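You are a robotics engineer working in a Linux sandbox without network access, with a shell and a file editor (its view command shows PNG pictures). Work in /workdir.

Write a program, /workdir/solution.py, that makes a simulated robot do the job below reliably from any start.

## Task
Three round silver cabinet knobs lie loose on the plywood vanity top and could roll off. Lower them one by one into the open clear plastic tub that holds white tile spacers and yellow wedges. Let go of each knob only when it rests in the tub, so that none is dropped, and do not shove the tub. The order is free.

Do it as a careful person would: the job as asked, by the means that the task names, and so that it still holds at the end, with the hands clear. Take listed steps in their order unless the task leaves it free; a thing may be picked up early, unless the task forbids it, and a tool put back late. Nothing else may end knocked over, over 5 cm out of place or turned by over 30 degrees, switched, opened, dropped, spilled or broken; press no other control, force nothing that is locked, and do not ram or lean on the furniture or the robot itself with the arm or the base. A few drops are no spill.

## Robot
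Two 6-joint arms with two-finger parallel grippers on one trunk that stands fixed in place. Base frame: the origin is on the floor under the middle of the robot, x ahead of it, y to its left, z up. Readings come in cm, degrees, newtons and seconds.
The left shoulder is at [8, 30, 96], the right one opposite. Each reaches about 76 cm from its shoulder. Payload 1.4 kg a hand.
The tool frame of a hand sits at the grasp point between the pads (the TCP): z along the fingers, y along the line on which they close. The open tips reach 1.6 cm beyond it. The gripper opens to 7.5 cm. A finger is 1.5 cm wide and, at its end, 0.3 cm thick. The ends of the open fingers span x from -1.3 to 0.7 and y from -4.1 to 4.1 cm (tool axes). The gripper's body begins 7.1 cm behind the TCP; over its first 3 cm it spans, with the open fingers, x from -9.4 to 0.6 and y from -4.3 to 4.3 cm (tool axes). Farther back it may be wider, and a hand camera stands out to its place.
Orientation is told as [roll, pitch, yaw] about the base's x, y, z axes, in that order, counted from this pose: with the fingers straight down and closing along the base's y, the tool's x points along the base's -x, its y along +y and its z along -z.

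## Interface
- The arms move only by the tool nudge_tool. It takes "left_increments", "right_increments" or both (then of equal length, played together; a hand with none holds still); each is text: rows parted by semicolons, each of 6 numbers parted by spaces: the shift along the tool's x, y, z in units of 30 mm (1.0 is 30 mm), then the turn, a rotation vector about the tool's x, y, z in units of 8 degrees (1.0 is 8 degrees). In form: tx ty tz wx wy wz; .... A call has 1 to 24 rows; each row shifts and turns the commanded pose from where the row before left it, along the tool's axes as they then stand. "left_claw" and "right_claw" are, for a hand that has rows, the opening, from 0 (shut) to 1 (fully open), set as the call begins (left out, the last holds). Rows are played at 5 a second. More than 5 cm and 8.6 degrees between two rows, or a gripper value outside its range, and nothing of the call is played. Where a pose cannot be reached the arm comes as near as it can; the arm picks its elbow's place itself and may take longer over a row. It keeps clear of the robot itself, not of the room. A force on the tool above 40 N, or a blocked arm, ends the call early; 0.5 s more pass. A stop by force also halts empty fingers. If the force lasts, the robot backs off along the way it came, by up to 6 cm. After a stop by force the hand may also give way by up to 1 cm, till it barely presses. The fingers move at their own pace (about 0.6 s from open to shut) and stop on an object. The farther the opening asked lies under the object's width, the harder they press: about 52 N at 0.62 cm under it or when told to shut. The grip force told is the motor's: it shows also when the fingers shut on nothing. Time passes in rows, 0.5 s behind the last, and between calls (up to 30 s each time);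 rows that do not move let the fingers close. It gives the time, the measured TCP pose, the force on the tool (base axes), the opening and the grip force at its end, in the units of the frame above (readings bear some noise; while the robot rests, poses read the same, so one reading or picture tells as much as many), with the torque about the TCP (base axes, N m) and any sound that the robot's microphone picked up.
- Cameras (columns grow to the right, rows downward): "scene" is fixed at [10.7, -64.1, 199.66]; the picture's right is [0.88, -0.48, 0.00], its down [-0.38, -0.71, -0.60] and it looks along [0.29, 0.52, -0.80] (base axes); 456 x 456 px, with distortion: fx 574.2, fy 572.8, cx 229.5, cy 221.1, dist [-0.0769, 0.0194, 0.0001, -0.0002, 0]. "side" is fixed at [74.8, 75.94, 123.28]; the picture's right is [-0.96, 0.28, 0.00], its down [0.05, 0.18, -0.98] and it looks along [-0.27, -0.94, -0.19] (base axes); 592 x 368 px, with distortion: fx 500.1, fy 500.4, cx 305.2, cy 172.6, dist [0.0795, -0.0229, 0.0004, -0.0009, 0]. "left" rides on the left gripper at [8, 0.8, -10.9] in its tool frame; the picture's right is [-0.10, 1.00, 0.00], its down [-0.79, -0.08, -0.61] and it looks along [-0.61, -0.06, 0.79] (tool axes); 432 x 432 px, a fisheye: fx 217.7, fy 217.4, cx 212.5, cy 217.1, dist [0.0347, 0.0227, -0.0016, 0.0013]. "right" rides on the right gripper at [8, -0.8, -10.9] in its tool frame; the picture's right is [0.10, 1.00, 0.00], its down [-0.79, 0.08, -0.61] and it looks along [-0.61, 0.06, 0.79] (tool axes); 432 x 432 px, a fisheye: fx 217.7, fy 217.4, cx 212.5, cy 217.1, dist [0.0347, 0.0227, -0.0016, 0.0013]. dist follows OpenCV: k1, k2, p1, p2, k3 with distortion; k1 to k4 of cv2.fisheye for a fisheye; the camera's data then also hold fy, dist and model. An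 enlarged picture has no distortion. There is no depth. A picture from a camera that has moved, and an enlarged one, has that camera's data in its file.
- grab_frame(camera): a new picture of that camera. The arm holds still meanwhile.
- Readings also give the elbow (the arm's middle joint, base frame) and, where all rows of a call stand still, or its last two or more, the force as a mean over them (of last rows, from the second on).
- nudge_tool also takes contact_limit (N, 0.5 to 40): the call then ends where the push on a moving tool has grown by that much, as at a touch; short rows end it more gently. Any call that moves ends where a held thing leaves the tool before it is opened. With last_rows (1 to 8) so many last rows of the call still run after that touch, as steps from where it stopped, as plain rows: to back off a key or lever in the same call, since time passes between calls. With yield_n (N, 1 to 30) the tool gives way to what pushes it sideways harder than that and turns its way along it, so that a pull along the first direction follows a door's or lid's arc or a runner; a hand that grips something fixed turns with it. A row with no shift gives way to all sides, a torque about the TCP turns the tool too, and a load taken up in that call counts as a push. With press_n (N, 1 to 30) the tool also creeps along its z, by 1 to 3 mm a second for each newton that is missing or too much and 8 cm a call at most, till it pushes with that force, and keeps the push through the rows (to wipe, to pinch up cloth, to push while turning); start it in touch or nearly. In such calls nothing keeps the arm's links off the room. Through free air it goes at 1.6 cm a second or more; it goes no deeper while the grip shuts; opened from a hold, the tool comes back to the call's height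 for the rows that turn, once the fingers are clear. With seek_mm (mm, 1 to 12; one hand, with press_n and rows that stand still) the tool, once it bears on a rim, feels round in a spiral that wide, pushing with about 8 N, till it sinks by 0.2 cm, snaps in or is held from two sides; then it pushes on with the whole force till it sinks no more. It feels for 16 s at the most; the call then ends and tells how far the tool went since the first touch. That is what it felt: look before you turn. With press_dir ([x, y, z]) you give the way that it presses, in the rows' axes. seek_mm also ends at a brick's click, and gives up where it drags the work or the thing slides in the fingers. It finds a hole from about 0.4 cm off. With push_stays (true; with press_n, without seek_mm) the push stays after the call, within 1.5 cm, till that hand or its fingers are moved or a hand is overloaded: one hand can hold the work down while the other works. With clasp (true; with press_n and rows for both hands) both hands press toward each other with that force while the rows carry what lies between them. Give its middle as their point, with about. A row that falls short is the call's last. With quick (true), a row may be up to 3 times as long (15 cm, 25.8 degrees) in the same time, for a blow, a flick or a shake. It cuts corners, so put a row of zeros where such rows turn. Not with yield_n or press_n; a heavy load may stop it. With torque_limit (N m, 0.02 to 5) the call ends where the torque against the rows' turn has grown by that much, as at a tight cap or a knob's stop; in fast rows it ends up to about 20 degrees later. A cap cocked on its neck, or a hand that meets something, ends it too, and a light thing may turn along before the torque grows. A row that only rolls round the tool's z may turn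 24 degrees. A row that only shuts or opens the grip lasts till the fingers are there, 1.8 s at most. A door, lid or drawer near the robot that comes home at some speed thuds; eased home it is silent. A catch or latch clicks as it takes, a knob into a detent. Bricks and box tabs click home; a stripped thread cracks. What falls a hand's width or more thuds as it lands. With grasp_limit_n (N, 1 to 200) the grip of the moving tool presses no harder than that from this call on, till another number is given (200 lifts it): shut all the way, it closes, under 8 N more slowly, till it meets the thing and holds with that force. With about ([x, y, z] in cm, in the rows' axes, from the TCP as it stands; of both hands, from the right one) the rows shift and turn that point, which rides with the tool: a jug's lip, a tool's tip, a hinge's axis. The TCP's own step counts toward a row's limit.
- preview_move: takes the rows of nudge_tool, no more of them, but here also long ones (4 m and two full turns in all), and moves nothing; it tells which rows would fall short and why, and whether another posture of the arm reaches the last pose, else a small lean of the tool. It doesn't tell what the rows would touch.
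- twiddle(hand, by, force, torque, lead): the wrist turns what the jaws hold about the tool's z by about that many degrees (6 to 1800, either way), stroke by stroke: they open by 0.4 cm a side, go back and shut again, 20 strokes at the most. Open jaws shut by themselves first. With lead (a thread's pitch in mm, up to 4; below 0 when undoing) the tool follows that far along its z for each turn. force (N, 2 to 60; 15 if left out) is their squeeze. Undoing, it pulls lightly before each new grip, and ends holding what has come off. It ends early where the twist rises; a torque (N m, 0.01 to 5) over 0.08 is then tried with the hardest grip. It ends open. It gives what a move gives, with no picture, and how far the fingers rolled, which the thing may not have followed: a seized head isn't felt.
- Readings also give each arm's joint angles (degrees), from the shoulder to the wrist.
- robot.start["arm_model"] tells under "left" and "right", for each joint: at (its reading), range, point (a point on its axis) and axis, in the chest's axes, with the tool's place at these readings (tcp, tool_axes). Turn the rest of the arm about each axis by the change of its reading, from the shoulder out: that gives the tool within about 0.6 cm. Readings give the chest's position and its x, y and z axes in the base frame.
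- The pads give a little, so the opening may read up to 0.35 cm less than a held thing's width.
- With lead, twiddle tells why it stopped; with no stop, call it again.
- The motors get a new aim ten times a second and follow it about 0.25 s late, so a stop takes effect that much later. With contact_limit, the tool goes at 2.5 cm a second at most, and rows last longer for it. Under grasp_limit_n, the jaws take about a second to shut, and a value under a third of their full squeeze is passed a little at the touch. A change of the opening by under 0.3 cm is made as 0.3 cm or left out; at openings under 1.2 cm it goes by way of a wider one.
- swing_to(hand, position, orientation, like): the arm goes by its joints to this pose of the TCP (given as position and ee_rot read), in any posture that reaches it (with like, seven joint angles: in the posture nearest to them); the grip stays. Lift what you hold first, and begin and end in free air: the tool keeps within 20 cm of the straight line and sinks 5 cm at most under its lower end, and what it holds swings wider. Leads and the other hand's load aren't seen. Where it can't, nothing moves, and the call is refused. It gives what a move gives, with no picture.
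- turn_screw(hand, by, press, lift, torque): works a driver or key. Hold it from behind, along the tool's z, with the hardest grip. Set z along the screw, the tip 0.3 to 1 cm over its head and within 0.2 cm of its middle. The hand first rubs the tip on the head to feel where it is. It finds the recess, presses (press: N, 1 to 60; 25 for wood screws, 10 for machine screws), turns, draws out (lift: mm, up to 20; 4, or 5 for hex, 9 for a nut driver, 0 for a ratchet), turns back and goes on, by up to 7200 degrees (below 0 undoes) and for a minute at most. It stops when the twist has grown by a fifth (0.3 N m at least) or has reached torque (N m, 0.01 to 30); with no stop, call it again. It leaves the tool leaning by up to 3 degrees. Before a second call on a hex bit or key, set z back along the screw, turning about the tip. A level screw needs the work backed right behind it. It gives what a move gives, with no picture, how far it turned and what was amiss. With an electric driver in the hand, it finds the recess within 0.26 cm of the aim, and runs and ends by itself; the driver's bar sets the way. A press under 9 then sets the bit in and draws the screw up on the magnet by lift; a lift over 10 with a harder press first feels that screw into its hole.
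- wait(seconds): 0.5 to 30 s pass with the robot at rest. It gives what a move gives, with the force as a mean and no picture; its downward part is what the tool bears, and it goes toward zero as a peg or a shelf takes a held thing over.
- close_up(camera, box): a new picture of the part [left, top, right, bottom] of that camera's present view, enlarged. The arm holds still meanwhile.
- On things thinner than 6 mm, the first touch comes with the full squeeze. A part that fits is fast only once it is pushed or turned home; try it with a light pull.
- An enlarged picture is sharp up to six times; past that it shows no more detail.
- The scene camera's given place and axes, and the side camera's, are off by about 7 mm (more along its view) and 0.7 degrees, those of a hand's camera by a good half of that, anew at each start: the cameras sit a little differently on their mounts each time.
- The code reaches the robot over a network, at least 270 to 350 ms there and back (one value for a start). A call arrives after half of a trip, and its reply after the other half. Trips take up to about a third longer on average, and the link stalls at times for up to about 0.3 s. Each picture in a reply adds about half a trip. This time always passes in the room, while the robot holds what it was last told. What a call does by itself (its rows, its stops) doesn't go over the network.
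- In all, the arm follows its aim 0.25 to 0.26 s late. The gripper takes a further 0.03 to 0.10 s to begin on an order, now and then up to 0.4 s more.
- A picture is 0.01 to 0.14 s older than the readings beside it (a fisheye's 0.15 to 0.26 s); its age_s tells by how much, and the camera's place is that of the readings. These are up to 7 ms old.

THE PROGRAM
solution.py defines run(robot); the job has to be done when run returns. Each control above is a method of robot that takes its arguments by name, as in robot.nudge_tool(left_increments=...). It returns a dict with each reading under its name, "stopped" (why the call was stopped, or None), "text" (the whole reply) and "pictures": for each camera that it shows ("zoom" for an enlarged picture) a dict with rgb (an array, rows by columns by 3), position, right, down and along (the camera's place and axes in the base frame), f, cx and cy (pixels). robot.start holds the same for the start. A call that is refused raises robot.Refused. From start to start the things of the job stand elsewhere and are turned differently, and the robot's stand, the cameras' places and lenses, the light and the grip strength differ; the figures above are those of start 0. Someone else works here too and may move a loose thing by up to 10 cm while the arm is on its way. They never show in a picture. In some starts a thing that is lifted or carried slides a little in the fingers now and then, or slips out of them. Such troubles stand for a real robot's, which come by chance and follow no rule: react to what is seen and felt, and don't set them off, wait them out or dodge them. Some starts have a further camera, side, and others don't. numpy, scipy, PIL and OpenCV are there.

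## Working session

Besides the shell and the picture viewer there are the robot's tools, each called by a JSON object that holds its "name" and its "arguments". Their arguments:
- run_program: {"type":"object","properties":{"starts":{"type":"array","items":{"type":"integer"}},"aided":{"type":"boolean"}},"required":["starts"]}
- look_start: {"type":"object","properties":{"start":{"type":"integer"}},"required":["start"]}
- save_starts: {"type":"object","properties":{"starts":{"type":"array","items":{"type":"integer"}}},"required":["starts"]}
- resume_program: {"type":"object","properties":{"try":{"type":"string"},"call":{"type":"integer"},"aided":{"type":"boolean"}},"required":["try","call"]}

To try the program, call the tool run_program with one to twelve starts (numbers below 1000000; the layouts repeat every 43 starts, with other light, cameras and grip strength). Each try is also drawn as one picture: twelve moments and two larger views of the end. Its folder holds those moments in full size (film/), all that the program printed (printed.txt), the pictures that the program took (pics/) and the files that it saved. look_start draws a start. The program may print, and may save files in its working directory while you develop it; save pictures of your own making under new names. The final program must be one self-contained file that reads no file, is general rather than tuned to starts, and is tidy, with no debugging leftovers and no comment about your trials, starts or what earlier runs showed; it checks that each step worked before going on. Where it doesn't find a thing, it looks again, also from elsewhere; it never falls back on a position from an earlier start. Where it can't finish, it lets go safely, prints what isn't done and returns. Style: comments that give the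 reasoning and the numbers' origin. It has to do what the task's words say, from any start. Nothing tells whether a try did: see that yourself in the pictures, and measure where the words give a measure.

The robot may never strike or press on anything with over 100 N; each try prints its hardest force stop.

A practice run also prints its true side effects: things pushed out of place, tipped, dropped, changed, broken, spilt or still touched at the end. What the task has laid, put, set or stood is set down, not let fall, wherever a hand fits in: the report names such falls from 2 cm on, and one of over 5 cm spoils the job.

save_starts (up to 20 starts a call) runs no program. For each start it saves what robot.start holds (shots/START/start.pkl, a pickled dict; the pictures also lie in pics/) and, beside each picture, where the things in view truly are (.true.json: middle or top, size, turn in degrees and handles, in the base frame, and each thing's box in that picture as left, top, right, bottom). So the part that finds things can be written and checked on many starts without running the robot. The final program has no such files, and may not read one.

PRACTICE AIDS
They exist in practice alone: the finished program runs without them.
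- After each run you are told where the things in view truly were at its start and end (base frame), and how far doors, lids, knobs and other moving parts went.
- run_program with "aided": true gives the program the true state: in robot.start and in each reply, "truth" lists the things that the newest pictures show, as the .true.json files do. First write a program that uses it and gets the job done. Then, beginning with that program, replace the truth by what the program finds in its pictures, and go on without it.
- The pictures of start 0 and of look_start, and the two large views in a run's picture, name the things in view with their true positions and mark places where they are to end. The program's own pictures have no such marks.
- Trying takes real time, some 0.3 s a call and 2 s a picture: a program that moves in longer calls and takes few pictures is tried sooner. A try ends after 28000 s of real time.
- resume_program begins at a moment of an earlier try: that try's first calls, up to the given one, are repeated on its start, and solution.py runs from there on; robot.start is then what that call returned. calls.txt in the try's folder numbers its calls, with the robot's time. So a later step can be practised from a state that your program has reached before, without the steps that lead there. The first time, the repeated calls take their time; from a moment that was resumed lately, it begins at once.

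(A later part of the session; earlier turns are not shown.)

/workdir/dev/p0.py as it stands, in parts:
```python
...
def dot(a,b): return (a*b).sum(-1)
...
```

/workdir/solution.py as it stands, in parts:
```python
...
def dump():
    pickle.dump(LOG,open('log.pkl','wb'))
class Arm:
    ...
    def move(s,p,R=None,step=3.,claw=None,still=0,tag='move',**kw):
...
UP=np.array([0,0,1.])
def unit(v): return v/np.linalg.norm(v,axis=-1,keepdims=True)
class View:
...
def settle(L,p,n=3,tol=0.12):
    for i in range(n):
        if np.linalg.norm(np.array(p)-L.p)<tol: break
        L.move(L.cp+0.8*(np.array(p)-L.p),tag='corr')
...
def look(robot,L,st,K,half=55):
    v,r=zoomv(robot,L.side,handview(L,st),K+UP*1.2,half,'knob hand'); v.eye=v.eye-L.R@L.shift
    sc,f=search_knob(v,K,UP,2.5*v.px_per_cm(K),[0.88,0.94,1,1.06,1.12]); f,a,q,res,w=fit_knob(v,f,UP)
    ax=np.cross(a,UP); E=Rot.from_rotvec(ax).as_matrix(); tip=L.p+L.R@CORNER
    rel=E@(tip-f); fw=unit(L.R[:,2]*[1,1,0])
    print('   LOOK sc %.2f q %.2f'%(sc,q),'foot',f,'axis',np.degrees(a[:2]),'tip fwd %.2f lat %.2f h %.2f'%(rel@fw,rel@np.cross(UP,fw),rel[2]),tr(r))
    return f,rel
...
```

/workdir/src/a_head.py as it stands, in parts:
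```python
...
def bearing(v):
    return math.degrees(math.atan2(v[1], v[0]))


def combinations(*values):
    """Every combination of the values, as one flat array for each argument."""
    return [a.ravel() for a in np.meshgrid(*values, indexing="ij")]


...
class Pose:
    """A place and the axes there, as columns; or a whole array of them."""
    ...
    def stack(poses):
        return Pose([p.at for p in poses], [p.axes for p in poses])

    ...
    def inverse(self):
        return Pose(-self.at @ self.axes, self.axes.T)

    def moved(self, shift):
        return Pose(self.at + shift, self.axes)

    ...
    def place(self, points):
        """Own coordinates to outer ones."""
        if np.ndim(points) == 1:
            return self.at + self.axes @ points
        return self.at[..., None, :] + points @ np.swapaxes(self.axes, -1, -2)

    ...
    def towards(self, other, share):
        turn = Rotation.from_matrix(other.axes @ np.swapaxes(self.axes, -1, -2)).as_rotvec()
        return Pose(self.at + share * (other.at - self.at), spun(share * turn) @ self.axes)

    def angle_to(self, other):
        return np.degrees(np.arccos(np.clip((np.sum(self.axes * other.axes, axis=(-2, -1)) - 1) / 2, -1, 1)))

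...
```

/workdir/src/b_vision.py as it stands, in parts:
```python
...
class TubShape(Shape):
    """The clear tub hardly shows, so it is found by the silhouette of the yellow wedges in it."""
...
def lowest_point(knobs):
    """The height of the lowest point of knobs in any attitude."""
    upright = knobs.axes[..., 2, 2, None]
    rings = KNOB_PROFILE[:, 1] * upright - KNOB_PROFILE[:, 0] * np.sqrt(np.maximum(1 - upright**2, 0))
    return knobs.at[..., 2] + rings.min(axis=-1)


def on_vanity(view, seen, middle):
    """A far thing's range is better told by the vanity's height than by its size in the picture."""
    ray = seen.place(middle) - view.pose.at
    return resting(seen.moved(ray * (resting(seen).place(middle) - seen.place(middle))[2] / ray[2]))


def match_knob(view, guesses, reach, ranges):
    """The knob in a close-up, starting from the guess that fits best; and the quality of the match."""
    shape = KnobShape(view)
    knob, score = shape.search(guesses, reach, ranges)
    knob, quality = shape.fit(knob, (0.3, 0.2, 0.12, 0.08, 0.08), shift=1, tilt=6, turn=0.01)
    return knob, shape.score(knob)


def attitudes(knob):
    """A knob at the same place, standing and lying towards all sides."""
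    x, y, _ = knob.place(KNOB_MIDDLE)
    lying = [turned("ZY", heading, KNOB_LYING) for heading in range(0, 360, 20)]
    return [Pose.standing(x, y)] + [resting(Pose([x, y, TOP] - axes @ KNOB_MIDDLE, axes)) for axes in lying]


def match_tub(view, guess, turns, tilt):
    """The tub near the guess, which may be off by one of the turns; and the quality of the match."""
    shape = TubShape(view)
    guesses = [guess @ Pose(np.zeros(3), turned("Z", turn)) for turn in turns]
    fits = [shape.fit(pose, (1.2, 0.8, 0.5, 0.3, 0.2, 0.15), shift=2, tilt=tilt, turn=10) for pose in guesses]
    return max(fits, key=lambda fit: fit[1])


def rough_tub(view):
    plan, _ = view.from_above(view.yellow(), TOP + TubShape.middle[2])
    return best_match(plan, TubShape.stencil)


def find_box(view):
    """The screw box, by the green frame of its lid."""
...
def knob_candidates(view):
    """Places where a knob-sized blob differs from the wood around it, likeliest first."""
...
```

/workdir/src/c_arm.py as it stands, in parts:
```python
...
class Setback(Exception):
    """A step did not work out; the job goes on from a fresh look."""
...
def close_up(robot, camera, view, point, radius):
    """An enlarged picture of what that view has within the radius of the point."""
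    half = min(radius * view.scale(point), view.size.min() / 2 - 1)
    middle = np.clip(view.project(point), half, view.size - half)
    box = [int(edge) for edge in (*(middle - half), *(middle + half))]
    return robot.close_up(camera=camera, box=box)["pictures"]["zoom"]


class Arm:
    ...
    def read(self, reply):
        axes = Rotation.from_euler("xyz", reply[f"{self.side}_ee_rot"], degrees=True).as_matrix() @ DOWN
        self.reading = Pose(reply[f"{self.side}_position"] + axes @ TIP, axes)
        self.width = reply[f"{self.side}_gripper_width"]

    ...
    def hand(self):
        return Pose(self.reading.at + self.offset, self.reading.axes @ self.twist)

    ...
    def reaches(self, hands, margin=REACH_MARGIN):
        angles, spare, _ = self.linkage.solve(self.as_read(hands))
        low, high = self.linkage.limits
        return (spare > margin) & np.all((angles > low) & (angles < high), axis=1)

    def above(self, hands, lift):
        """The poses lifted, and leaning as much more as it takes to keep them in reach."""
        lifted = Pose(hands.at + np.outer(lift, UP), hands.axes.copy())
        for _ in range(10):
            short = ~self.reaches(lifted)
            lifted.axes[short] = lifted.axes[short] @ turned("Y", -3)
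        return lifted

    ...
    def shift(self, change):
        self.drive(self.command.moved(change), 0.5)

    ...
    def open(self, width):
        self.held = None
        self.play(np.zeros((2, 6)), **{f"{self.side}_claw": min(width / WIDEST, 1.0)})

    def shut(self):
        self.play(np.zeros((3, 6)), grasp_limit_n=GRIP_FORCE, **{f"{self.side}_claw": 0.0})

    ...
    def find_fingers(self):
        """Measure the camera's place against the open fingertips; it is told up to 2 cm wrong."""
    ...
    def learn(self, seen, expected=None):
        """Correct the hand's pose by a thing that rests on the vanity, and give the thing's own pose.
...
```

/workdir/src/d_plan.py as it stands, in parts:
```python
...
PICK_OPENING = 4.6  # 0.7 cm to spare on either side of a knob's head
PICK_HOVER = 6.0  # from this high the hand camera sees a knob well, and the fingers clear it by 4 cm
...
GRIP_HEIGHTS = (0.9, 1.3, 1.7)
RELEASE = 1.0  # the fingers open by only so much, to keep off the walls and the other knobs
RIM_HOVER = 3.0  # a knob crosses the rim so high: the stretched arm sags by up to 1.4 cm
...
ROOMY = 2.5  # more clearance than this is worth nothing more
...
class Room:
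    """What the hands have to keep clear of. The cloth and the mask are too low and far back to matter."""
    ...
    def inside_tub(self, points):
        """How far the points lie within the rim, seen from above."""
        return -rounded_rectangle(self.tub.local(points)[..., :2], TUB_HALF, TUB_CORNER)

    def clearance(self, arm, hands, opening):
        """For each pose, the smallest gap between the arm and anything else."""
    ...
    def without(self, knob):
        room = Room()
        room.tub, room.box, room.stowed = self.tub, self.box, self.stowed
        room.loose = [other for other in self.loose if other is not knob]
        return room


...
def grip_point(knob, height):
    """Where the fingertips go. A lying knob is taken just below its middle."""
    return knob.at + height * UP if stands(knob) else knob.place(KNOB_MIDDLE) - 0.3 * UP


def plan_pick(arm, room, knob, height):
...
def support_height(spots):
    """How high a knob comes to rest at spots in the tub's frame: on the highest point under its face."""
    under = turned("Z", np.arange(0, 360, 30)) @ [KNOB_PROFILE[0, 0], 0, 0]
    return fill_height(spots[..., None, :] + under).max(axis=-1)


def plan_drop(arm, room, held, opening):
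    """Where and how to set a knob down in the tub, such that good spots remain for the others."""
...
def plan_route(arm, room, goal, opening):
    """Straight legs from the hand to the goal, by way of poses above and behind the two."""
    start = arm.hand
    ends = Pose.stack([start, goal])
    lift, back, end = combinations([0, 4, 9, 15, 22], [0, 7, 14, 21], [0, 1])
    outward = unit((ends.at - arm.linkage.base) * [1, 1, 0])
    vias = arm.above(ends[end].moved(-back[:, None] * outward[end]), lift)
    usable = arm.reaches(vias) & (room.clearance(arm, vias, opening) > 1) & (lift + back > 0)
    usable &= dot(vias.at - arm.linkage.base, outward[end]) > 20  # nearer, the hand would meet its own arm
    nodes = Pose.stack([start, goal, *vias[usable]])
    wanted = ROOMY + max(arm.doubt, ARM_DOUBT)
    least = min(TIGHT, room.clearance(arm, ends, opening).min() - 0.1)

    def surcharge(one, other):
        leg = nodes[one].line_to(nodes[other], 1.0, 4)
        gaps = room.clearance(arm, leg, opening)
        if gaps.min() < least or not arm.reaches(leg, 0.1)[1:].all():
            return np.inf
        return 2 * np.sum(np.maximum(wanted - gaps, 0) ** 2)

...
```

```bash
cd /workdir/src; python - <<'E'
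s=open('d_plan.py').read()
s=s.replace('''    lift, back, end = combinations([0, 4, 9, 15, 22], [0, 7, 14, 21], [0, 1])
    outward = unit((ends.at - arm.linkage.base) * [1, 1, 0])
    vias = arm.above(ends[end].moved(-back[:, None] * outward[end]), lift)
    usable = arm.reaches(vias) & (room.clearance(arm, vias, opening) > 1) & (lift + back > 0)
    usable &= dot(vias.at - arm.linkage.base, outward[end]) > 20  # nearer, the hand would meet its own arm
    nodes = Pose.stack([start, goal, *vias[usable]])
    wanted = ROOMY + max(arm.doubt, ARM_DOUBT)
''','''    lift, back, end = combinations([0, 2, 5, 9, 15], [0, 5, 10, 16, 22], [0, 1])
    outward = unit((ends.at - arm.linkage.base) * [1, 1, 0])
    vias = arm.above(ends[end].moved(-back[:, None] * outward[end]), ends.at[:, 2].max() - ends.at[end, 2] + lift)
    usable = arm.reaches(vias) & (room.clearance(arm, vias, opening) > 1)
    usable &= dot(vias.at - arm.linkage.base, outward[end]) > 20  # nearer, the hand would meet its own arm
    if arm.held is not None:  # a knob is not carried out over the floor
        usable &= vias.at[:, 0] > ends.at[:, 0].min() - 1
    nodes = Pose.stack([start, goal, *vias[usable]])
    wanted = 1.5 + max(arm.doubt, ARM_DOUBT)
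''')
open('d_plan.py','w').write(s)
E
cat > e_job.py <<'E'


# ---------------------------------------------------------------------------------------- the job

KNOB_MATCH = 0.4
TUB_MATCH = 0.25


def note(*args):
    pass


class Job:
    def __init__(self, robot):
        self.robot = robot
        self.arms = [Arm(robot, side) for side in ("left", "right")]
        self.room = Room()

    def run(self):
        self.park()
        for _ in range(8):
            self.survey()
            if not self.room.loose:
                break
            arm, knob, height = self.choose()
            if arm is None:
                break
            try:
                self.pick(arm, knob, height)
                self.stow(arm)
            except Setback as setback:
                print(setback)
            self.withdraw(arm)
        print("stowed", len(self.room.stowed), "loose", len(self.room.loose))

    def park(self):
        for arm in self.arms:
            measured = arm.find_fingers()
            # The hands start just in front of the vanity's edge and below it, so they rise first.
            arm.move(arm.hand.moved(UP * (arm.home.at - arm.hand.at)), step=3)
            arm.move(arm.home, step=3)
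            if not measured:
                arm.find_fingers()
            note("mount", arm.side, measured, arm.mount.at - arm.told_mount.at)

    # Finding things from afar

    def survey(self):
        view = View(self.robot.grab_frame(camera="scene")["pictures"]["scene"])

        def enlarged(point, radius):
            return View(close_up(self.robot, "scene", view, point, radius))

        tub, score = rough_tub(view)
        near = enlarged(tub.place(TubShape.middle), 11)
        tub, quality = match_tub(near, tub, (0, 90, 180, 270), tilt=0.7)
        self.room.tub = on_vanity(near, tub, TubShape.middle)
        note("tub", self.room.tub, score, quality)
        if self.room.box is None:
            box, score = find_box(view)
            self.room.box, quality = find_box(enlarged(box.at + BOX_HEIGHT * UP, 14))
            note("box", box, score, self.room.box, quality)
        self.room.loose = []
        for guess, score in knob_candidates(view)[:12]:
            if self.room.inside_tub(guess.at) > -TUB_LIP:
                continue
            near = enlarged(guess.place(KNOB_MIDDLE), 7)
            knob, quality = match_knob(near, attitudes(guess), 1.2, (1.0,))
            knob = on_vanity(near, knob, KNOB_MIDDLE)
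            note("candidate", knob, score, quality)
            if quality > KNOB_MATCH and all(np.linalg.norm(knob.at - other.at) > 2 for other in self.room.loose):
                self.room.loose.append(knob)

    def choose(self):
        """The arm, knob and grip that leave the most room, both at the knob and in the tub."""
        best_score, best = -np.inf, (None, None, None)
        for arm, knob, height in itertools.product(self.arms, self.room.loose, GRIP_HEIGHTS):
            pick = plan_pick(arm, self.room, knob, height)
            if pick.score < best_score:
                continue
            drop = plan_drop(arm, self.room.without(knob), pick.hand.inverse() @ knob, 2.4 + RELEASE)
            score = min(pick.score, drop.score + 0.3) + 0.1 * min(pick.score - ROOMY, 0) - 0.5 * (height - GRIP_HEIGHTS[0])
            note("option", arm.side, knob, height, pick.score, drop.score)
            if score > best_score:
                best_score, best = score, (arm, knob, height)
        return best

    # Moving

    def travel(self, arm, goal):
        for via in plan_route(arm, self.room, goal, arm.width):
            note("via", arm.side, via)
            arm.doubt = max(arm.doubt, min(ARM_DOUBT, arm.doubt + 0.1 * np.linalg.norm(via.at - arm.hand.at)))
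            arm.move(via, step=3 if arm.held is None else 2)
            arm.settle(via.at, 0.8)

    def rise(self, arm, level):
        if arm.hand.at[2] < level - 0.5:
            goal = arm.above(Pose.stack([arm.hand]), level - arm.hand.at[2])[0]
            arm.move(goal)
            arm.settle(goal.at, 0.8)

    def withdraw(self, arm):
        in_tub = self.room.inside_tub(arm.hand.at) > 0
        self.rise(arm, TOP + (TUB_HEIGHT + RIM_HOVER if in_tub else PICK_HOVER))
        self.travel(arm, arm.home)

    # Taking a knob

    def sight_knob(self, arm, knob, reach, placed_by_scene=False):
        """Look at a knob on the vanity and correct both its pose and the hand's."""
        view = arm.look(knob.place(KNOB_MIDDLE), 2.2 + reach)
        ranges = 1 + np.linspace(-0.12, 0.12, 5)
        seen, quality = match_knob(view, [knob], reach, ranges)
        note("sight", arm.side, seen, quality, arm.hand)
        if quality < KNOB_MATCH:
            raise Setback("the knob is not where it was")
        found = arm.learn(seen, knob if placed_by_scene else None)
        knob.at, knob.axes = found.at, found.axes
        note("learnt", knob, arm.offset, np.degrees(Rotation.from_matrix(arm.twist).as_rotvec()))

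    def sight_held(self, arm):
        view = arm.look((arm.hand @ arm.held).place(KNOB_MIDDLE), 3.2)
        seen, quality = match_knob(view, [arm.hand @ arm.held], 1.0, (0.95, 1.0, 1.05))
        note("held", (arm.hand.inverse() @ seen).at, seen, quality, arm.width)
        if quality > KNOB_MATCH:
            arm.held = arm.hand.inverse() @ seen

    def pick(self, arm, knob, height):
        arm.open(PICK_OPENING)
        for _ in range(3):
            plan = plan_pick(arm, self.room, knob, height)
            note("pick", arm.side, plan.hand, plan.score)
            if not np.isfinite(plan.score):
                raise Setback("the knob is out of this arm's reach after all")
            if np.linalg.norm(plan.hover.at - arm.hand.at) < 1.5 and plan.hover.angle_to(arm.hand) < 9:
                break
            self.travel(arm, plan.hover)
            self.sight_knob(arm, knob, arm.doubt + 1, True)
            for other in self.arms:
                if other.doubt == SCENE_DOUBT:
                    other.offset, other.doubt = arm.offset * [1, 1, 0], 2.5
        arm.move(plan.hand.towards(plan.hover, 0.4))
        self.sight_knob(arm, knob, 1.2)
        arm.move(Pose(grip_point(knob, height), plan.hand.axes))
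        for _ in range(4):
            arm.settle(grip_point(knob, height), 0.2)
            self.sight_knob(arm, knob, 1.0)
            error = arm.hand.at - grip_point(knob, height)
            note("error", error)
            if np.all(np.abs(error) < (0.25, 0.25, 0.35)):
                break
        arm.shut()
        note("shut", arm.width)
        if not 1.3 < arm.width < 3.4:
            arm.open(PICK_OPENING)
            raise Setback("the fingers missed the knob")
        arm.held = arm.hand.inverse() @ knob
        self.room.loose.remove(knob)
        self.rise(arm, arm.hand.at[2] + 3)
        self.sight_held(arm)

    # Setting it down

    def sight_tub(self, arm, turns=(0,), trust=False):
        view = arm.look()
        seen, quality = match_tub(view, self.room.tub, turns, tilt=3)
        note("tub sight", seen, quality, self.room.tub, arm.hand)
        if quality < TUB_MATCH:
            return False
        self.room.tub = arm.learn(seen, self.room.tub)
        note("learnt", self.room.tub, arm.offset, np.degrees(Rotation.from_matrix(arm.twist).as_rotvec()))
        return True

    def stow(self, arm):
        room = self.room
        for _ in range(4):
            plan = plan_drop(arm, room, arm.held, arm.width + RELEASE)
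            note("drop", plan.hand, plan.hover, plan.score)
            if not np.isfinite(plan.score):
                raise Setback("no spot in the tub is in reach")
            in_tub = room.tub.inverse() @ plan.hand
            if np.linalg.norm(plan.hover.at - arm.hand.at) < 1.5 and plan.hover.angle_to(arm.hand) < 9:
                break
            self.travel(arm, plan.hover)
            self.sight_held(arm)
            self.sight_tub(arm, (0, 180))
        for share in (0.6, 0.25):
            goal = (room.tub @ in_tub).towards(plan.hover, share)
            arm.move(goal, step=0.7)
            arm.settle(np.r_[goal.at[:2], arm.hand.at[2]], 0.25)
            self.sight_tub(arm)
        goal = room.tub @ in_tub
        arm.move(Pose(np.r_[goal.at[:2], arm.hand.at[2] - 0.5] + (arm.command.at - arm.reading.at), goal.axes), step=0.7)
        heights = [arm.hand.at[2]]
        while len(heights) < 4 or heights[-4] - heights[-1] > 0.35:
            arm.shift(np.r_[0.3 * (goal.at - arm.hand.at)[:2], -0.4])
            heights.append(arm.hand.at[2])
            note("lower", arm.hand.at - goal.at, arm.command.at - arm.reading.at)
            if len(heights) > 14:
                raise Setback("the knob met nothing")
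        self.sight_held(arm)
        self.sight_tub(arm)
        knob = room.tub.inverse() @ arm.hand @ arm.held
        note("gap", lowest_point(knob) - support_height(knob.place(KNOB_MIDDLE)), knob)
        arm.shift(0.6 * UP)
        arm.open(arm.width + RELEASE)
        room.stowed.append(knob)
        self.rise(arm, TOP + TUB_HEIGHT + RIM_HOVER)
        self.sight_tub(arm)


def run(robot):
    Job(robot).run()
E
cat > z_dev.py <<'E'


import pickle as _pickle, traceback as _tb, time as _time
np.set_printoptions(precision=2, suppress=True, linewidth=200)
_LOG = []
def _fmt(a):
    if isinstance(a, Pose):
        z = a.axes[:, 2]
        if z[2] > 0.9: return "<%s yaw%.0f ax%s>" % (a.at, bearing(a.axes[:, 0]), np.degrees(z[:2]).round(1))
        return "<%s h%.0f t%.1f>" % (a.at, bearing(z), math.degrees(math.acos(-z[2])))
    if isinstance(a, (float, np.floating)): return "%.2f" % a
    return str(a)
def note(*args):
    _LOG.append(("note", args[0], [(a.at.copy(), a.axes.copy()) if isinstance(a, Pose) else a for a in args[1:]]))
    print("   ", *map(_fmt, args))
class _Spy:
    def __init__(self, robot):
        self._r, self.start, self.Refused, self.n = robot, robot.start, robot.Refused, 0
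        _LOG.append(("start", {}, robot.start))
    def __getattr__(self, name):
        def call(**kw):
            r = getattr(self._r, name)(**kw); self.n += 1
            _LOG.append((name, kw, r))
            if r.get("pictures") and "truth" in r:
                print("#%d" % self.n, kw.get("camera"), [(t["name"][:3], t["centre"], t.get("tilt") if "knob" in t["name"] else t.get("yaw")) for t in r["truth"] if "knob" in t["name"] or "tub" in t["name"]])
            elif r.get("pictures"): print("#%d" % self.n, kw.get("camera"))
            if r.get("stopped") or "out of reach" in r["text"] or "sound" in r["text"] or "heard" in r["text"]: print("#%d" % self.n, "TEXT", r["text"][:300].replace("\n", " | "), [l for l in r["text"].split("\n") if "sound" in l or "heard" in l])
            return r
        return call
_run = run
def run(robot):
    try: _run(_Spy(robot))
    except Exception: print("CRASH", _tb.format_exc())
    finally: _pickle.dump(_LOG, open("log.pkl", "wb"))
E
cat > ../mk.sh <<'E'
#!/bin/sh
cd /workdir/src; if [ "$1" = final ]; then cat [a-e]_*.py; else cat [a-e]_*.py z_dev.py; fi > ../solution.py; python -m pyflakes ../solution.py 2>/dev/null; python -c "import ast;ast.parse(open('/workdir/solution.py').read())"; wc -l ../solution.py
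E
chmod +x ../mk.sh; ../mk.sh; cd ../dev; python t8.py 0 | cut -c1-200 | head -12
```

```text
1182 ../solution.py
start 0 [66.5  4.9 89.6] [ 53.5 -19.7  89.6]
  left home ok [ True]
     [54.1 18.9 90.5] h-13 t25 2.50 route ['[54.1 18.9 96.5] h-13 t25'] | drop [69.3  1.7 94.3] h-23 t60 0.76 [ 69.3   1.7 101.9] h-23 t66 0.0 0.0 0.3
         carry ['[ 54.7   8.2 101.9] h-23 t66', '[ 69.3   1.7 101.9] h-23 t66'] 0.0
     [ 46.7 -11.1  90.5] h-45 t40 2.35 route ['[ 46.7 -11.1  96.5] h-45 t40'] | drop [69.3  1.7 94.1] h-23 t60 0.84 [ 69.3   1.7 101.7] h-23 t66 0.0 0.0 0.2
         carry ['[ 46.7 -11.1 101.7] h-45 t43', '[ 69.3   1.7 101.7] h-23 t66'] 0.1
     [52.  -1.1 90.5] h-34 t40 2.35 route ['[52.  -1.1 96.5] h-34 t40'] | drop [69.3  1.7 94.1] h-23 t60 0.84 [ 69.3   1.7 101.7] h-23 t66 0.0 0.0 0.2
         carry ['[ 52.   -1.1 101.7] h-34 t40', '[ 69.3   1.7 101.7] h-23 t66'] 0.0
  right home ok [ True]
     [54.1 18.9 89.6] no
     [ 46.7 -11.1  90.5] h-28 t45 2.04 route ['[ 37.6 -15.3  96.5] h-28 t45', '[ 46.7 -11.1  96.5] h-28 t45'] | drop [61.8  9.2 93.5] h-20 t15 -inf [ 61.8   9.2 101.9] h-20 t45 0.0 0.1 0.2
     [52.  -1.1 90.5] h32 t30 2.45 route ['[38.5 -9.6 96.5] h32 t30', '[52.  -1.1 96.5] h32 t30'] | drop [68.6  5.8 94.1] h20 t65 -0.12 [ 68.6   5.8 101.9] h20 t74 0.0 0.0 0.2
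```

{"name": "run_program", "arguments": {"starts": [1,2,3], "aided": true}}

```text
start 1: the program ran to its end; ended at 245 s after 199 calls; force stops 0; side effects: knob is still touched; knob does not stay where it was left; picture: runs/006_start1/film.png
truly, at the start (base frame, cm): cabinet knob middle [56.1, 27.4, 90.8], turned 81.0 degrees; clear plastic tub middle [61.5, 0.7, 93.5], turned -90.0 degrees; cabinet knob middle [50.3, -3.7, 90.8], turned -38.0 degrees; cabinet knob middle [47.3, 20.5, 90.8], turned 98.0 degrees; construction screw middle [45.9, -19.5, 90.4], turned -88.0 degrees; construction screw middle [45.9, -19.5, 91.2], turned 92.0 degrees; construction screw middle [45.9, -19.5, 92.0], turned -88.0 degrees; construction screw middle [45.9, -19.5, 92.8], turned 91.0 degrees; construction screw middle [47.0, -20.1, 90.4], turned 92.0 degrees; construction screw middle [45.9, -19.5, 93.6], turned -88.0 degrees; construction screw middle [47.0, -20.1, 91.2], turned -88.0 degrees; construction screw middle [47.0, -20.1, 92.0], turned 92.0 degrees; construction screw middle [47.0, -20.1, 92.8], turned -88.0 degrees; construction screw middle [47.0, -20.1, 93.6], turned 91.0 degrees; construction screw middle [48.0, -19.4, 90.4], turned -89.0 degrees; construction screw middle [48.0, -19.4, 91.2], turned 92.0 degrees
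truly, at the end (base frame, cm): cabinet knob middle [65.9, 2.9, 93.4], turned 77.0 degrees; clear plastic tub middle [61.5, 0.7, 93.5], turned -90.0 degrees; cabinet knob middle [26.3, -39.4, 97.2], turned -66.0 degrees; cabinet knob middle [65.1, -2.1, 92.8], turned 87.0 degrees; construction screw middle [45.9, -19.5, 93.6], turned -88.0 degrees; construction screw middle [45.9, -19.5, 92.8], turned 91.0 degrees; construction screw middle [45.9, -19.5, 92.0], turned -88.0 degrees; construction screw middle [47.0, -20.1, 93.6], turned 91.0 degrees; bit holder middle [48.6, -21.5, 94.7], turned -88.0 degrees; construction screw middle [47.0, -20.1, 92.8], turned -88.0 degrees; construction screw middle [45.9, -19.5, 91.2], turned 92.0 degrees; construction screw middle [47.0, -20.1, 92.0], turned 92.0 degrees; construction screw middle [45.9, -19.5, 90.4], turned -88.0 degrees; construction screw middle [47.0, -20.1, 91.2], turned -88.0 degrees; construction screw middle [47.0, -20.1, 90.4], turned 92.0 degrees; screw box middle [48.5, -19.7, 98.0], turned -88.0 degrees
truly, parts that move: left chest top drawer slides from 0 (shut) to 412 (open) mm: 0 at the start, 0 to 0 on the way, 0 at the end; screw box lid turns from 0 (shut) to 168 (open) degrees: -0 at the start, -0 to -0 on the way, -0 at the end
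 reach
    via right <[ 41.68 -10.4  113.81] h8 t50.6>
    via right <[ 25.42 -40.34  96.1 ] h-28 t5.0>
#188 scene [('cab', [65.9, 2.9, 93.4], 8), ('cle', [61.5, 0.7, 93.5], -90.0), ('cab', [26.3, -39.4, 97.3], 40), ('cab', [65.1, -2.1, 92.8], 22)]
#189 scene [('cab', [65.9, 2.9, 93.4], 8), ('cle', [61.5, 0.7, 93.5], -90.0), ('cab', [26.3, -39.4, 97.3], 40), ('cab', [65.1, -2.1, 92.8], 22)]
    tub <[60.75  0.7  89.6 ] yaw90 ax[0. 0.]> 0.54 0.21
#190 scene [('cab', [65.9, 2.9, 93.4], 8), ('cle', [61.5, 0.7, 93.5], -90.0), ('cab', [26.3, -39.4, 97.3], 40), ('cab', [65.1, -2.1, 92.8], 22)]
    candidate <[ 42.72 -30.3   91.22] h-0 t69.4> 0.49 0.25
#191 scene [('cab', [65.9, 2.9, 93.4], 8), ('cle', [61.5, 0.7, 93.5], -90.0), ('cab', [26.3, -39.4, 97.3], 40), ('cab', [65.1, -2.1, 92.8], 22)]
    candidate <[ 81.56 -38.72  91.22] h-80 t69.4> 0.46 0.20
#192 scene [('cab', [65.9, 2.9, 93.4], 8), ('cle', [61.5, 0.7, 93.5], -90.0), ('cab', [26.3, -39.4, 97.2], 40), ('cab', [65.1, -2.1, 92.8], 22)]
    candidate <[ 71.31 -26.21  91.22] h-80 t69.4> 0.44 0.28
#193 scene [('cab', [65.9, 2.9, 93.4], 8), ('cle', [61.5, 0.7, 93.5], -90.0), ('cab', [26.3, -39.4, 97.2], 40), ('cab', [65.1, -2.1, 92.8], 22)]
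    candidate <[79.86 -3.76 91.22] h179 t69.4> 0.42 0.30
#194 scene [('cab', [65.9, 2.9, 93.4], 8), ('cle', [61.5, 0.7, 93.5], -90.0), ('cab', [26.3, -39.4, 97.2], 40), ('cab', [65.1, -2.1, 92.8], 22)]
    candidate <[ 81.53 -10.49  91.22] h180 t69.4> 0.42 0.15
#195 scene [('cab', [65.9, 2.9, 93.4], 8), ('cle', [61.5, 0.7, 93.5], -90.0), ('cab', [26.3, -39.4, 97.2], 40), ('cab', [65.1, -2.1, 92.8], 22)]
    candidate <[73.75 -4.62 91.22] h58 t69.4> 0.40 0.30
#196 scene [('cab', [65.9, 2.9, 93.4], 8), ('cle', [61.5, 0.7, 93.5], -90.0), ('cab', [26.3, -39.4, 97.2], 40), ('cab', [65.1, -2.1, 92.8], 22)]
    candidate <[80.49  3.92 91.22] h-176 t69.4> 0.40 0.40
#197 scene [('cab', [65.9, 2.9, 93.4], 8), ('cle', [61.5, 0.7, 93.5], -90.0), ('cab', [26.3, -39.4, 97.2], 40), ('cab', [65.1, -2.1, 92.8], 22)]
    candidate <[ 76.69 -12.13  91.22] h-60 t69.4> 0.39 0.17
#198 scene [('cab', [65.9, 2.9, 93.4], 8), ('cle', [61.5, 0.7, 93.5], -90.0), ('cab', [26.3, -39.4, 97.2], 40), ('cab', [65.1, -2.1, 92.8], 22)]
    candidate <[71.99 -3.04 91.22] h61 t69.4> 0.34 0.34
#199 scene [('cab', [65.9, 2.9, 93.4], 8), ('cle', [61.5, 0.7, 93.5], -90.0), ('cab', [26.3, -39.4, 97.2], 40), ('cab', [65.1, -2.1, 92.8], 22)]
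    candidate <[82.22 14.3  91.22] h180 t69.4> 0.34 0.16
stowed 2 loose 0

start 2: the program ran to its end; ended at 158 s after 134 calls; force stops 0; side effects: none; picture: runs/006_start2/film.png
truly, at the start (base frame, cm): cabinet knob middle [58.4, 26.0, 90.8], turned 142.0 degrees; clear plastic tub middle [61.2, 5.4, 93.5], turned 14.0 degrees; cabinet knob middle [47.2, -10.0, 90.8], turned 82.0 degrees; cabinet knob middle [49.2, 7.1, 90.8], turned 167.0 degrees; construction screw middle [45.9, -19.5, 90.4], turned -88.0 degrees; construction screw middle [45.9, -19.5, 91.2], turned 92.0 degrees; construction screw middle [45.9, -19.5, 92.0], turned -88.0 degrees; construction screw middle [45.9, -19.5, 92.8], turned 91.0 degrees; construction screw middle [47.0, -20.1, 90.4], turned 92.0 degrees; construction screw middle [45.9, -19.5, 93.6], turned -88.0 degrees; construction screw middle [47.0, -20.1, 91.2], turned -88.0 degrees; construction screw middle [47.0, -20.1, 92.0], turned 92.0 degrees; construction screw middle [47.0, -20.1, 92.8], turned -88.0 degrees; construction screw middle [47.0, -20.1, 93.6], turned 91.0 degrees; construction screw middle [48.0, -19.4, 90.4], turned -89.0 degrees; construction screw middle [48.0, -19.4, 91.2], turned 92.0 degrees
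truly, at the end (base frame, cm): cabinet knob middle [58.4, 26.0, 90.8], turned 142.0 degrees; clear plastic tub middle [61.2, 5.4, 93.5], turned 13.0 degrees; cabinet knob middle [65.0, 2.5, 92.6], turned 159.0 degrees; cabinet knob middle [63.8, 9.3, 92.3], turned -169.0 degrees; construction screw middle [45.9, -19.5, 93.6], turned -88.0 degrees; construction screw middle [45.9, -19.5, 92.8], turned 91.0 degrees; construction screw middle [45.9, -19.5, 92.0], turned -88.0 degrees; construction screw middle [47.0, -20.1, 93.6], turned 91.0 degrees; bit holder middle [48.6, -21.5, 94.7], turned -88.0 degrees; construction screw middle [47.0, -20.1, 92.8], turned -88.0 degrees; construction screw middle [45.9, -19.5, 91.2], turned 92.0 degrees; construction screw middle [47.0, -20.1, 92.0], turned 92.0 degrees; construction screw middle [45.9, -19.5, 90.4], turned -88.0 degrees; construction screw middle [47.0, -20.1, 91.2], turned -88.0 degrees; construction screw middle [47.0, -20.1, 90.4], turned 92.0 degrees; screw box middle [48.5, -19.7, 98.0], turned -88.0 degrees
truly, parts that move: screw box lid turns from 0 (shut) to 168 (open) degrees: -0 at the start, -0 to -0 on the way, -0 at the end
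 <[ 62.71   8.9  100.75] h23 t63.8>
    via right <[ 44.57  -3.55 105.75] h23 t63.8>
    via right <[ 25.41 -40.33  96.1 ] h-28 t5.0>
#123 scene [('cab', [58.4, 26.0, 90.8], 0), ('cle', [61.2, 5.4, 93.5], 13.0), ('cab', [65.0, 2.5, 92.6], 27), ('cab', [63.8, 9.3, 92.3], 26)]
#124 scene [('cab', [58.4, 26.0, 90.8], 0), ('cle', [61.2, 5.4, 93.5], 13.0), ('cab', [65.0, 2.5, 92.6], 27), ('cab', [63.8, 9.3, 92.3], 26)]
    tub <[62.58  2.43 89.6 ] yaw6 ax[0. 0.]> 0.42 0.15
#125 scene [('cab', [58.4, 26.0, 90.8], 0), ('cle', [61.2, 5.4, 93.5], 13.0), ('cab', [65.0, 2.5, 92.6], 27), ('cab', [63.8, 9.3, 92.3], 26)]
    candidate <[78.53 -4.42 91.22] h99 t69.4> 0.51 0.22
#126 scene [('cab', [58.4, 26.0, 90.8], 0), ('cle', [61.2, 5.4, 93.5], 13.0), ('cab', [65.0, 2.5, 92.6], 27), ('cab', [63.8, 9.3, 92.3], 26)]
    candidate <[37.69 52.53 91.22] h-180 t69.4> 0.51 0.30
#127 scene [('cab', [58.4, 26.0, 90.8], 0), ('cle', [61.2, 5.4, 93.5], 13.0), ('cab', [65.0, 2.5, 92.6], 27), ('cab', [63.8, 9.3, 92.3], 26)]
    candidate <[ 71.59 -26.1   91.22] h-61 t69.4> 0.49 0.23
#128 scene [('cab', [58.4, 26.0, 90.8], 0), ('cle', [61.2, 5.4, 93.5], 13.0), ('cab', [65.0, 2.5, 92.6], 27), ('cab', [63.8, 9.3, 92.3], 26)]
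    candidate <[ 78.91 -33.25  91.22] h61 t69.4> 0.48 0.29
#129 scene [('cab', [58.4, 26.0, 90.8], 0), ('cle', [61.2, 5.4, 93.5], 13.0), ('cab', [65.0, 2.5, 92.6], 27), ('cab', [63.8, 9.3, 92.3], 26)]
    candidate <[57.25 26.15 89.6 ] yaw0 ax[0. 0.]> 0.47 0.37
#130 scene [('cab', [58.4, 26.0, 90.8], 0), ('cle', [61.2, 5.4, 93.5], 13.0), ('cab', [65.0, 2.5, 92.6], 27), ('cab', [63.8, 9.3, 92.3], 26)]
    candidate <[ 80.96 -12.02  91.22] h-40 t69.4> 0.44 0.19
#131 scene [('cab', [58.4, 26.0, 90.8], 0), ('cle', [61.2, 5.4, 93.5], 13.0), ('cab', [65.0, 2.5, 92.6], 27), ('cab', [63.8, 9.3, 92.3], 26)]
    candidate <[64.03 26.16 91.22] h-141 t69.4> 0.43 0.19
#132 scene [('cab', [58.4, 26.0, 90.8], 0), ('cle', [61.2, 5.4, 93.5], 13.0), ('cab', [65.0, 2.5, 92.6], 27), ('cab', [63.8, 9.3, 92.3], 26)]
    candidate <[ 78.82 -38.02  91.22] h-119 t69.4> 0.43 0.24
#133 scene [('cab', [58.4, 26.0, 90.8], 0), ('cle', [61.2, 5.4, 93.5], 13.0), ('cab', [65.0, 2.5, 92.6], 27), ('cab', [63.8, 9.3, 92.3], 26)]
    candidate <[57.71 35.71 91.22] h-39 t69.4> 0.42 0.23
#134 scene [('cab', [58.4, 26.0, 90.8], 0), ('cle', [61.2, 5.4, 93.5], 13.0), ('cab', [65.0, 2.5, 92.6], 27), ('cab', [63.8, 9.3, 92.3], 26)]
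    candidate <[ 75.91 -12.08  91.22] h-40 t69.4> 0.41 0.22
stowed 2 loose 0

start 3: the program ran to its end; ended at 313 s after 235 calls; force stops 0; side effects: knob was dropped, not set down; picture: runs/006_start3/film.png
truly, at the start (base frame, cm): cabinet knob middle [55.8, 34.2, 90.8], turned 157.0 degrees; clear plastic tub middle [59.2, 7.9, 93.5], turned 57.0 degrees; cabinet knob middle [42.8, 0.5, 90.8], turned 61.0 degrees; cabinet knob middle [43.0, 9.7, 90.8], turned 39.0 degrees; construction screw middle [45.9, -14.5, 90.4], turned -88.0 degrees; construction screw middle [45.9, -14.5, 91.2], turned 92.0 degrees; construction screw middle [45.9, -14.5, 92.0], turned -88.0 degrees; construction screw middle [45.9, -14.5, 92.8], turned 91.0 degrees; construction screw middle [47.0, -15.1, 90.4], turned 92.0 degrees; construction screw middle [47.0, -15.1, 91.2], turned -88.0 degrees; construction screw middle [45.9, -14.5, 93.6], turned -88.0 degrees; construction screw middle [47.0, -15.1, 92.0], turned 92.0 degrees; construction screw middle [47.0, -15.1, 92.8], turned -88.0 degrees; construction screw middle [47.0, -15.1, 93.6], turned 91.0 degrees; bit holder middle [48.6, -16.5, 94.7], turned -88.0 degrees; construction screw middle [48.0, -14.4, 93.6], turned -89.0 degrees
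truly, at the end (base frame, cm): cabinet knob middle [56.1, 19.2, 90.8], turned -100.0 degrees; clear plastic tub middle [59.2, 7.9, 93.5], turned 57.0 degrees; cabinet knob middle [61.3, 3.7, 93.6], turned 64.0 degrees; cabinet knob middle [61.0, 8.8, 93.7], turned 45.0 degrees; construction screw middle [45.9, -14.5, 93.6], turned -88.0 degrees; construction screw middle [45.9, -14.5, 92.8], turned 91.0 degrees; bit holder middle [48.6, -16.5, 94.7], turned -88.0 degrees; construction screw middle [47.0, -15.1, 93.6], turned 91.0 degrees; construction screw middle [45.9, -14.5, 92.0], turned -88.0 degrees; construction screw middle [47.0, -15.1, 92.8], turned -88.0 degrees; construction screw middle [45.9, -14.5, 91.2], turned 92.0 degrees; construction screw middle [47.0, -15.1, 92.0], turned 92.0 degrees; construction screw middle [45.9, -14.5, 90.4], turned -88.0 degrees; construction screw middle [47.0, -15.1, 91.2], turned -88.0 degrees; construction screw middle [47.0, -15.1, 90.4], turned 92.0 degrees; screw box middle [48.5, -14.7, 98.0], turned -88.0 degrees
truly, parts that move: left chest top drawer slides from 0 (shut) to 412 (open) mm: 0 at the start, 0 to 0 on the way, 0 at the end; screw box lid turns from 0 (shut) to 168 (open) degrees: -0 at the start, -0 to -0 on the way, -0 at the end
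te <[79.   50.17 89.6 ] yaw0 ax[0. 0.]> 0.57 0.20
#225 scene [('cab', [56.1, 19.2, 90.8], 180), ('cle', [59.2, 7.9, 93.5], 57.0), ('cab', [61.3, 3.7, 93.6], 16), ('cab', [61.0, 8.8, 93.7], 7)]
    candidate <[ 53.21 -28.28  91.22] h-179 t69.4> 0.54 0.45
#226 scene [('cab', [56.1, 19.2, 90.8], 180), ('cle', [59.2, 7.9, 93.5], 57.0), ('cab', [61.3, 3.7, 93.6], 16), ('cab', [61.0, 8.8, 93.7], 7)]
    candidate <[79.01 45.3  89.6 ] yaw-0 ax[ 0. -0.]> 0.54 0.16
#227 scene [('cab', [56.1, 19.2, 90.8], 180), ('cle', [59.2, 7.9, 93.5], 57.0), ('cab', [61.3, 3.7, 93.6], 16), ('cab', [61.0, 8.8, 93.7], 7)]
    candidate <[78.62  0.12 91.22] h80 t69.4> 0.49 0.21
#228 scene [('cab', [56.1, 19.2, 90.8], 180), ('cle', [59.2, 7.9, 93.5], 57.0), ('cab', [61.3, 3.7, 93.6], 16), ('cab', [61.0, 8.8, 93.7], 7)]
    candidate <[ 72.75 -22.08  91.22] h-60 t69.4> 0.46 0.27
#229 scene [('cab', [56.1, 19.2, 90.8], 180), ('cle', [59.2, 7.9, 93.5], 57.0), ('cab', [61.3, 3.7, 93.6], 16), ('cab', [61.0, 8.8, 93.7], 7)]
    candidate <[80.51 -7.45 91.22] h100 t69.4> 0.45 0.15
#230 scene [('cab', [56.1, 19.2, 90.8], 180), ('cle', [59.2, 7.9, 93.5], 57.0), ('cab', [61.3, 3.7, 93.6], 16), ('cab', [61.0, 8.8, 93.7], 7)]
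    candidate <[48.57 31.97 91.22] h-20 t69.4> 0.38 0.23
#231 scene [('cab', [56.1, 19.2, 90.8], 180), ('cle', [59.2, 7.9, 93.5], 57.0), ('cab', [61.3, 3.7, 93.6], 16), ('cab', [61.0, 8.8, 93.7], 7)]
    candidate <[56.34 19.3  91.22] h-42 t69.4> 0.38 0.48
    option left <[ 53.21 -28.28  91.22] h-179 t69.4> 0.90 -inf 1.52
    option left <[ 53.21 -28.28  91.22] h-179 t69.4> 1.30 -inf 1.52
    option left <[ 53.21 -28.28  91.22] h-179 t69.4> 1.70 -inf 1.52
    option left <[56.34 19.3  91.22] h-42 t69.4> 0.90 -0.94 1.45
    option left <[56.34 19.3  91.22] h-42 t69.4> 1.30 -0.94 1.45
    option left <[56.34 19.3  91.22] h-42 t69.4> 1.70 -0.94 1.45
    option right <[ 53.21 -28.28  91.22] h-179 t69.4> 0.90 2.43 0.92
    option right <[ 53.21 -28.28  91.22] h-179 t69.4> 1.30 2.43 0.92
    option right <[ 53.21 -28.28  91.22] h-179 t69.4> 1.70 2.43 0.92
    pick right <[ 52.36 -28.28  90.6 ] h2 t25.0> 2.43
    via right <[ 52.36 -28.28  96.6 ] h2 t25.0>
#234 right [('cab', [56.1, 19.2, 90.8], 180), ('cle', [59.2, 7.9, 93.5], 57.0), ('cab', [61.3, 3.7, 93.6], 16), ('cab', [61.0, 8.8, 93.7], 7)]
    sight right <[ 54.51 -31.88  91.24] h180 t69.3> 0.17 <[ 52.26 -28.32  96.57] h2 t25.1>
the knob is not where it was
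    via right <[ 25.43 -40.34  96.1 ] h-28 t5.0>
stowed 2 loose 2
```

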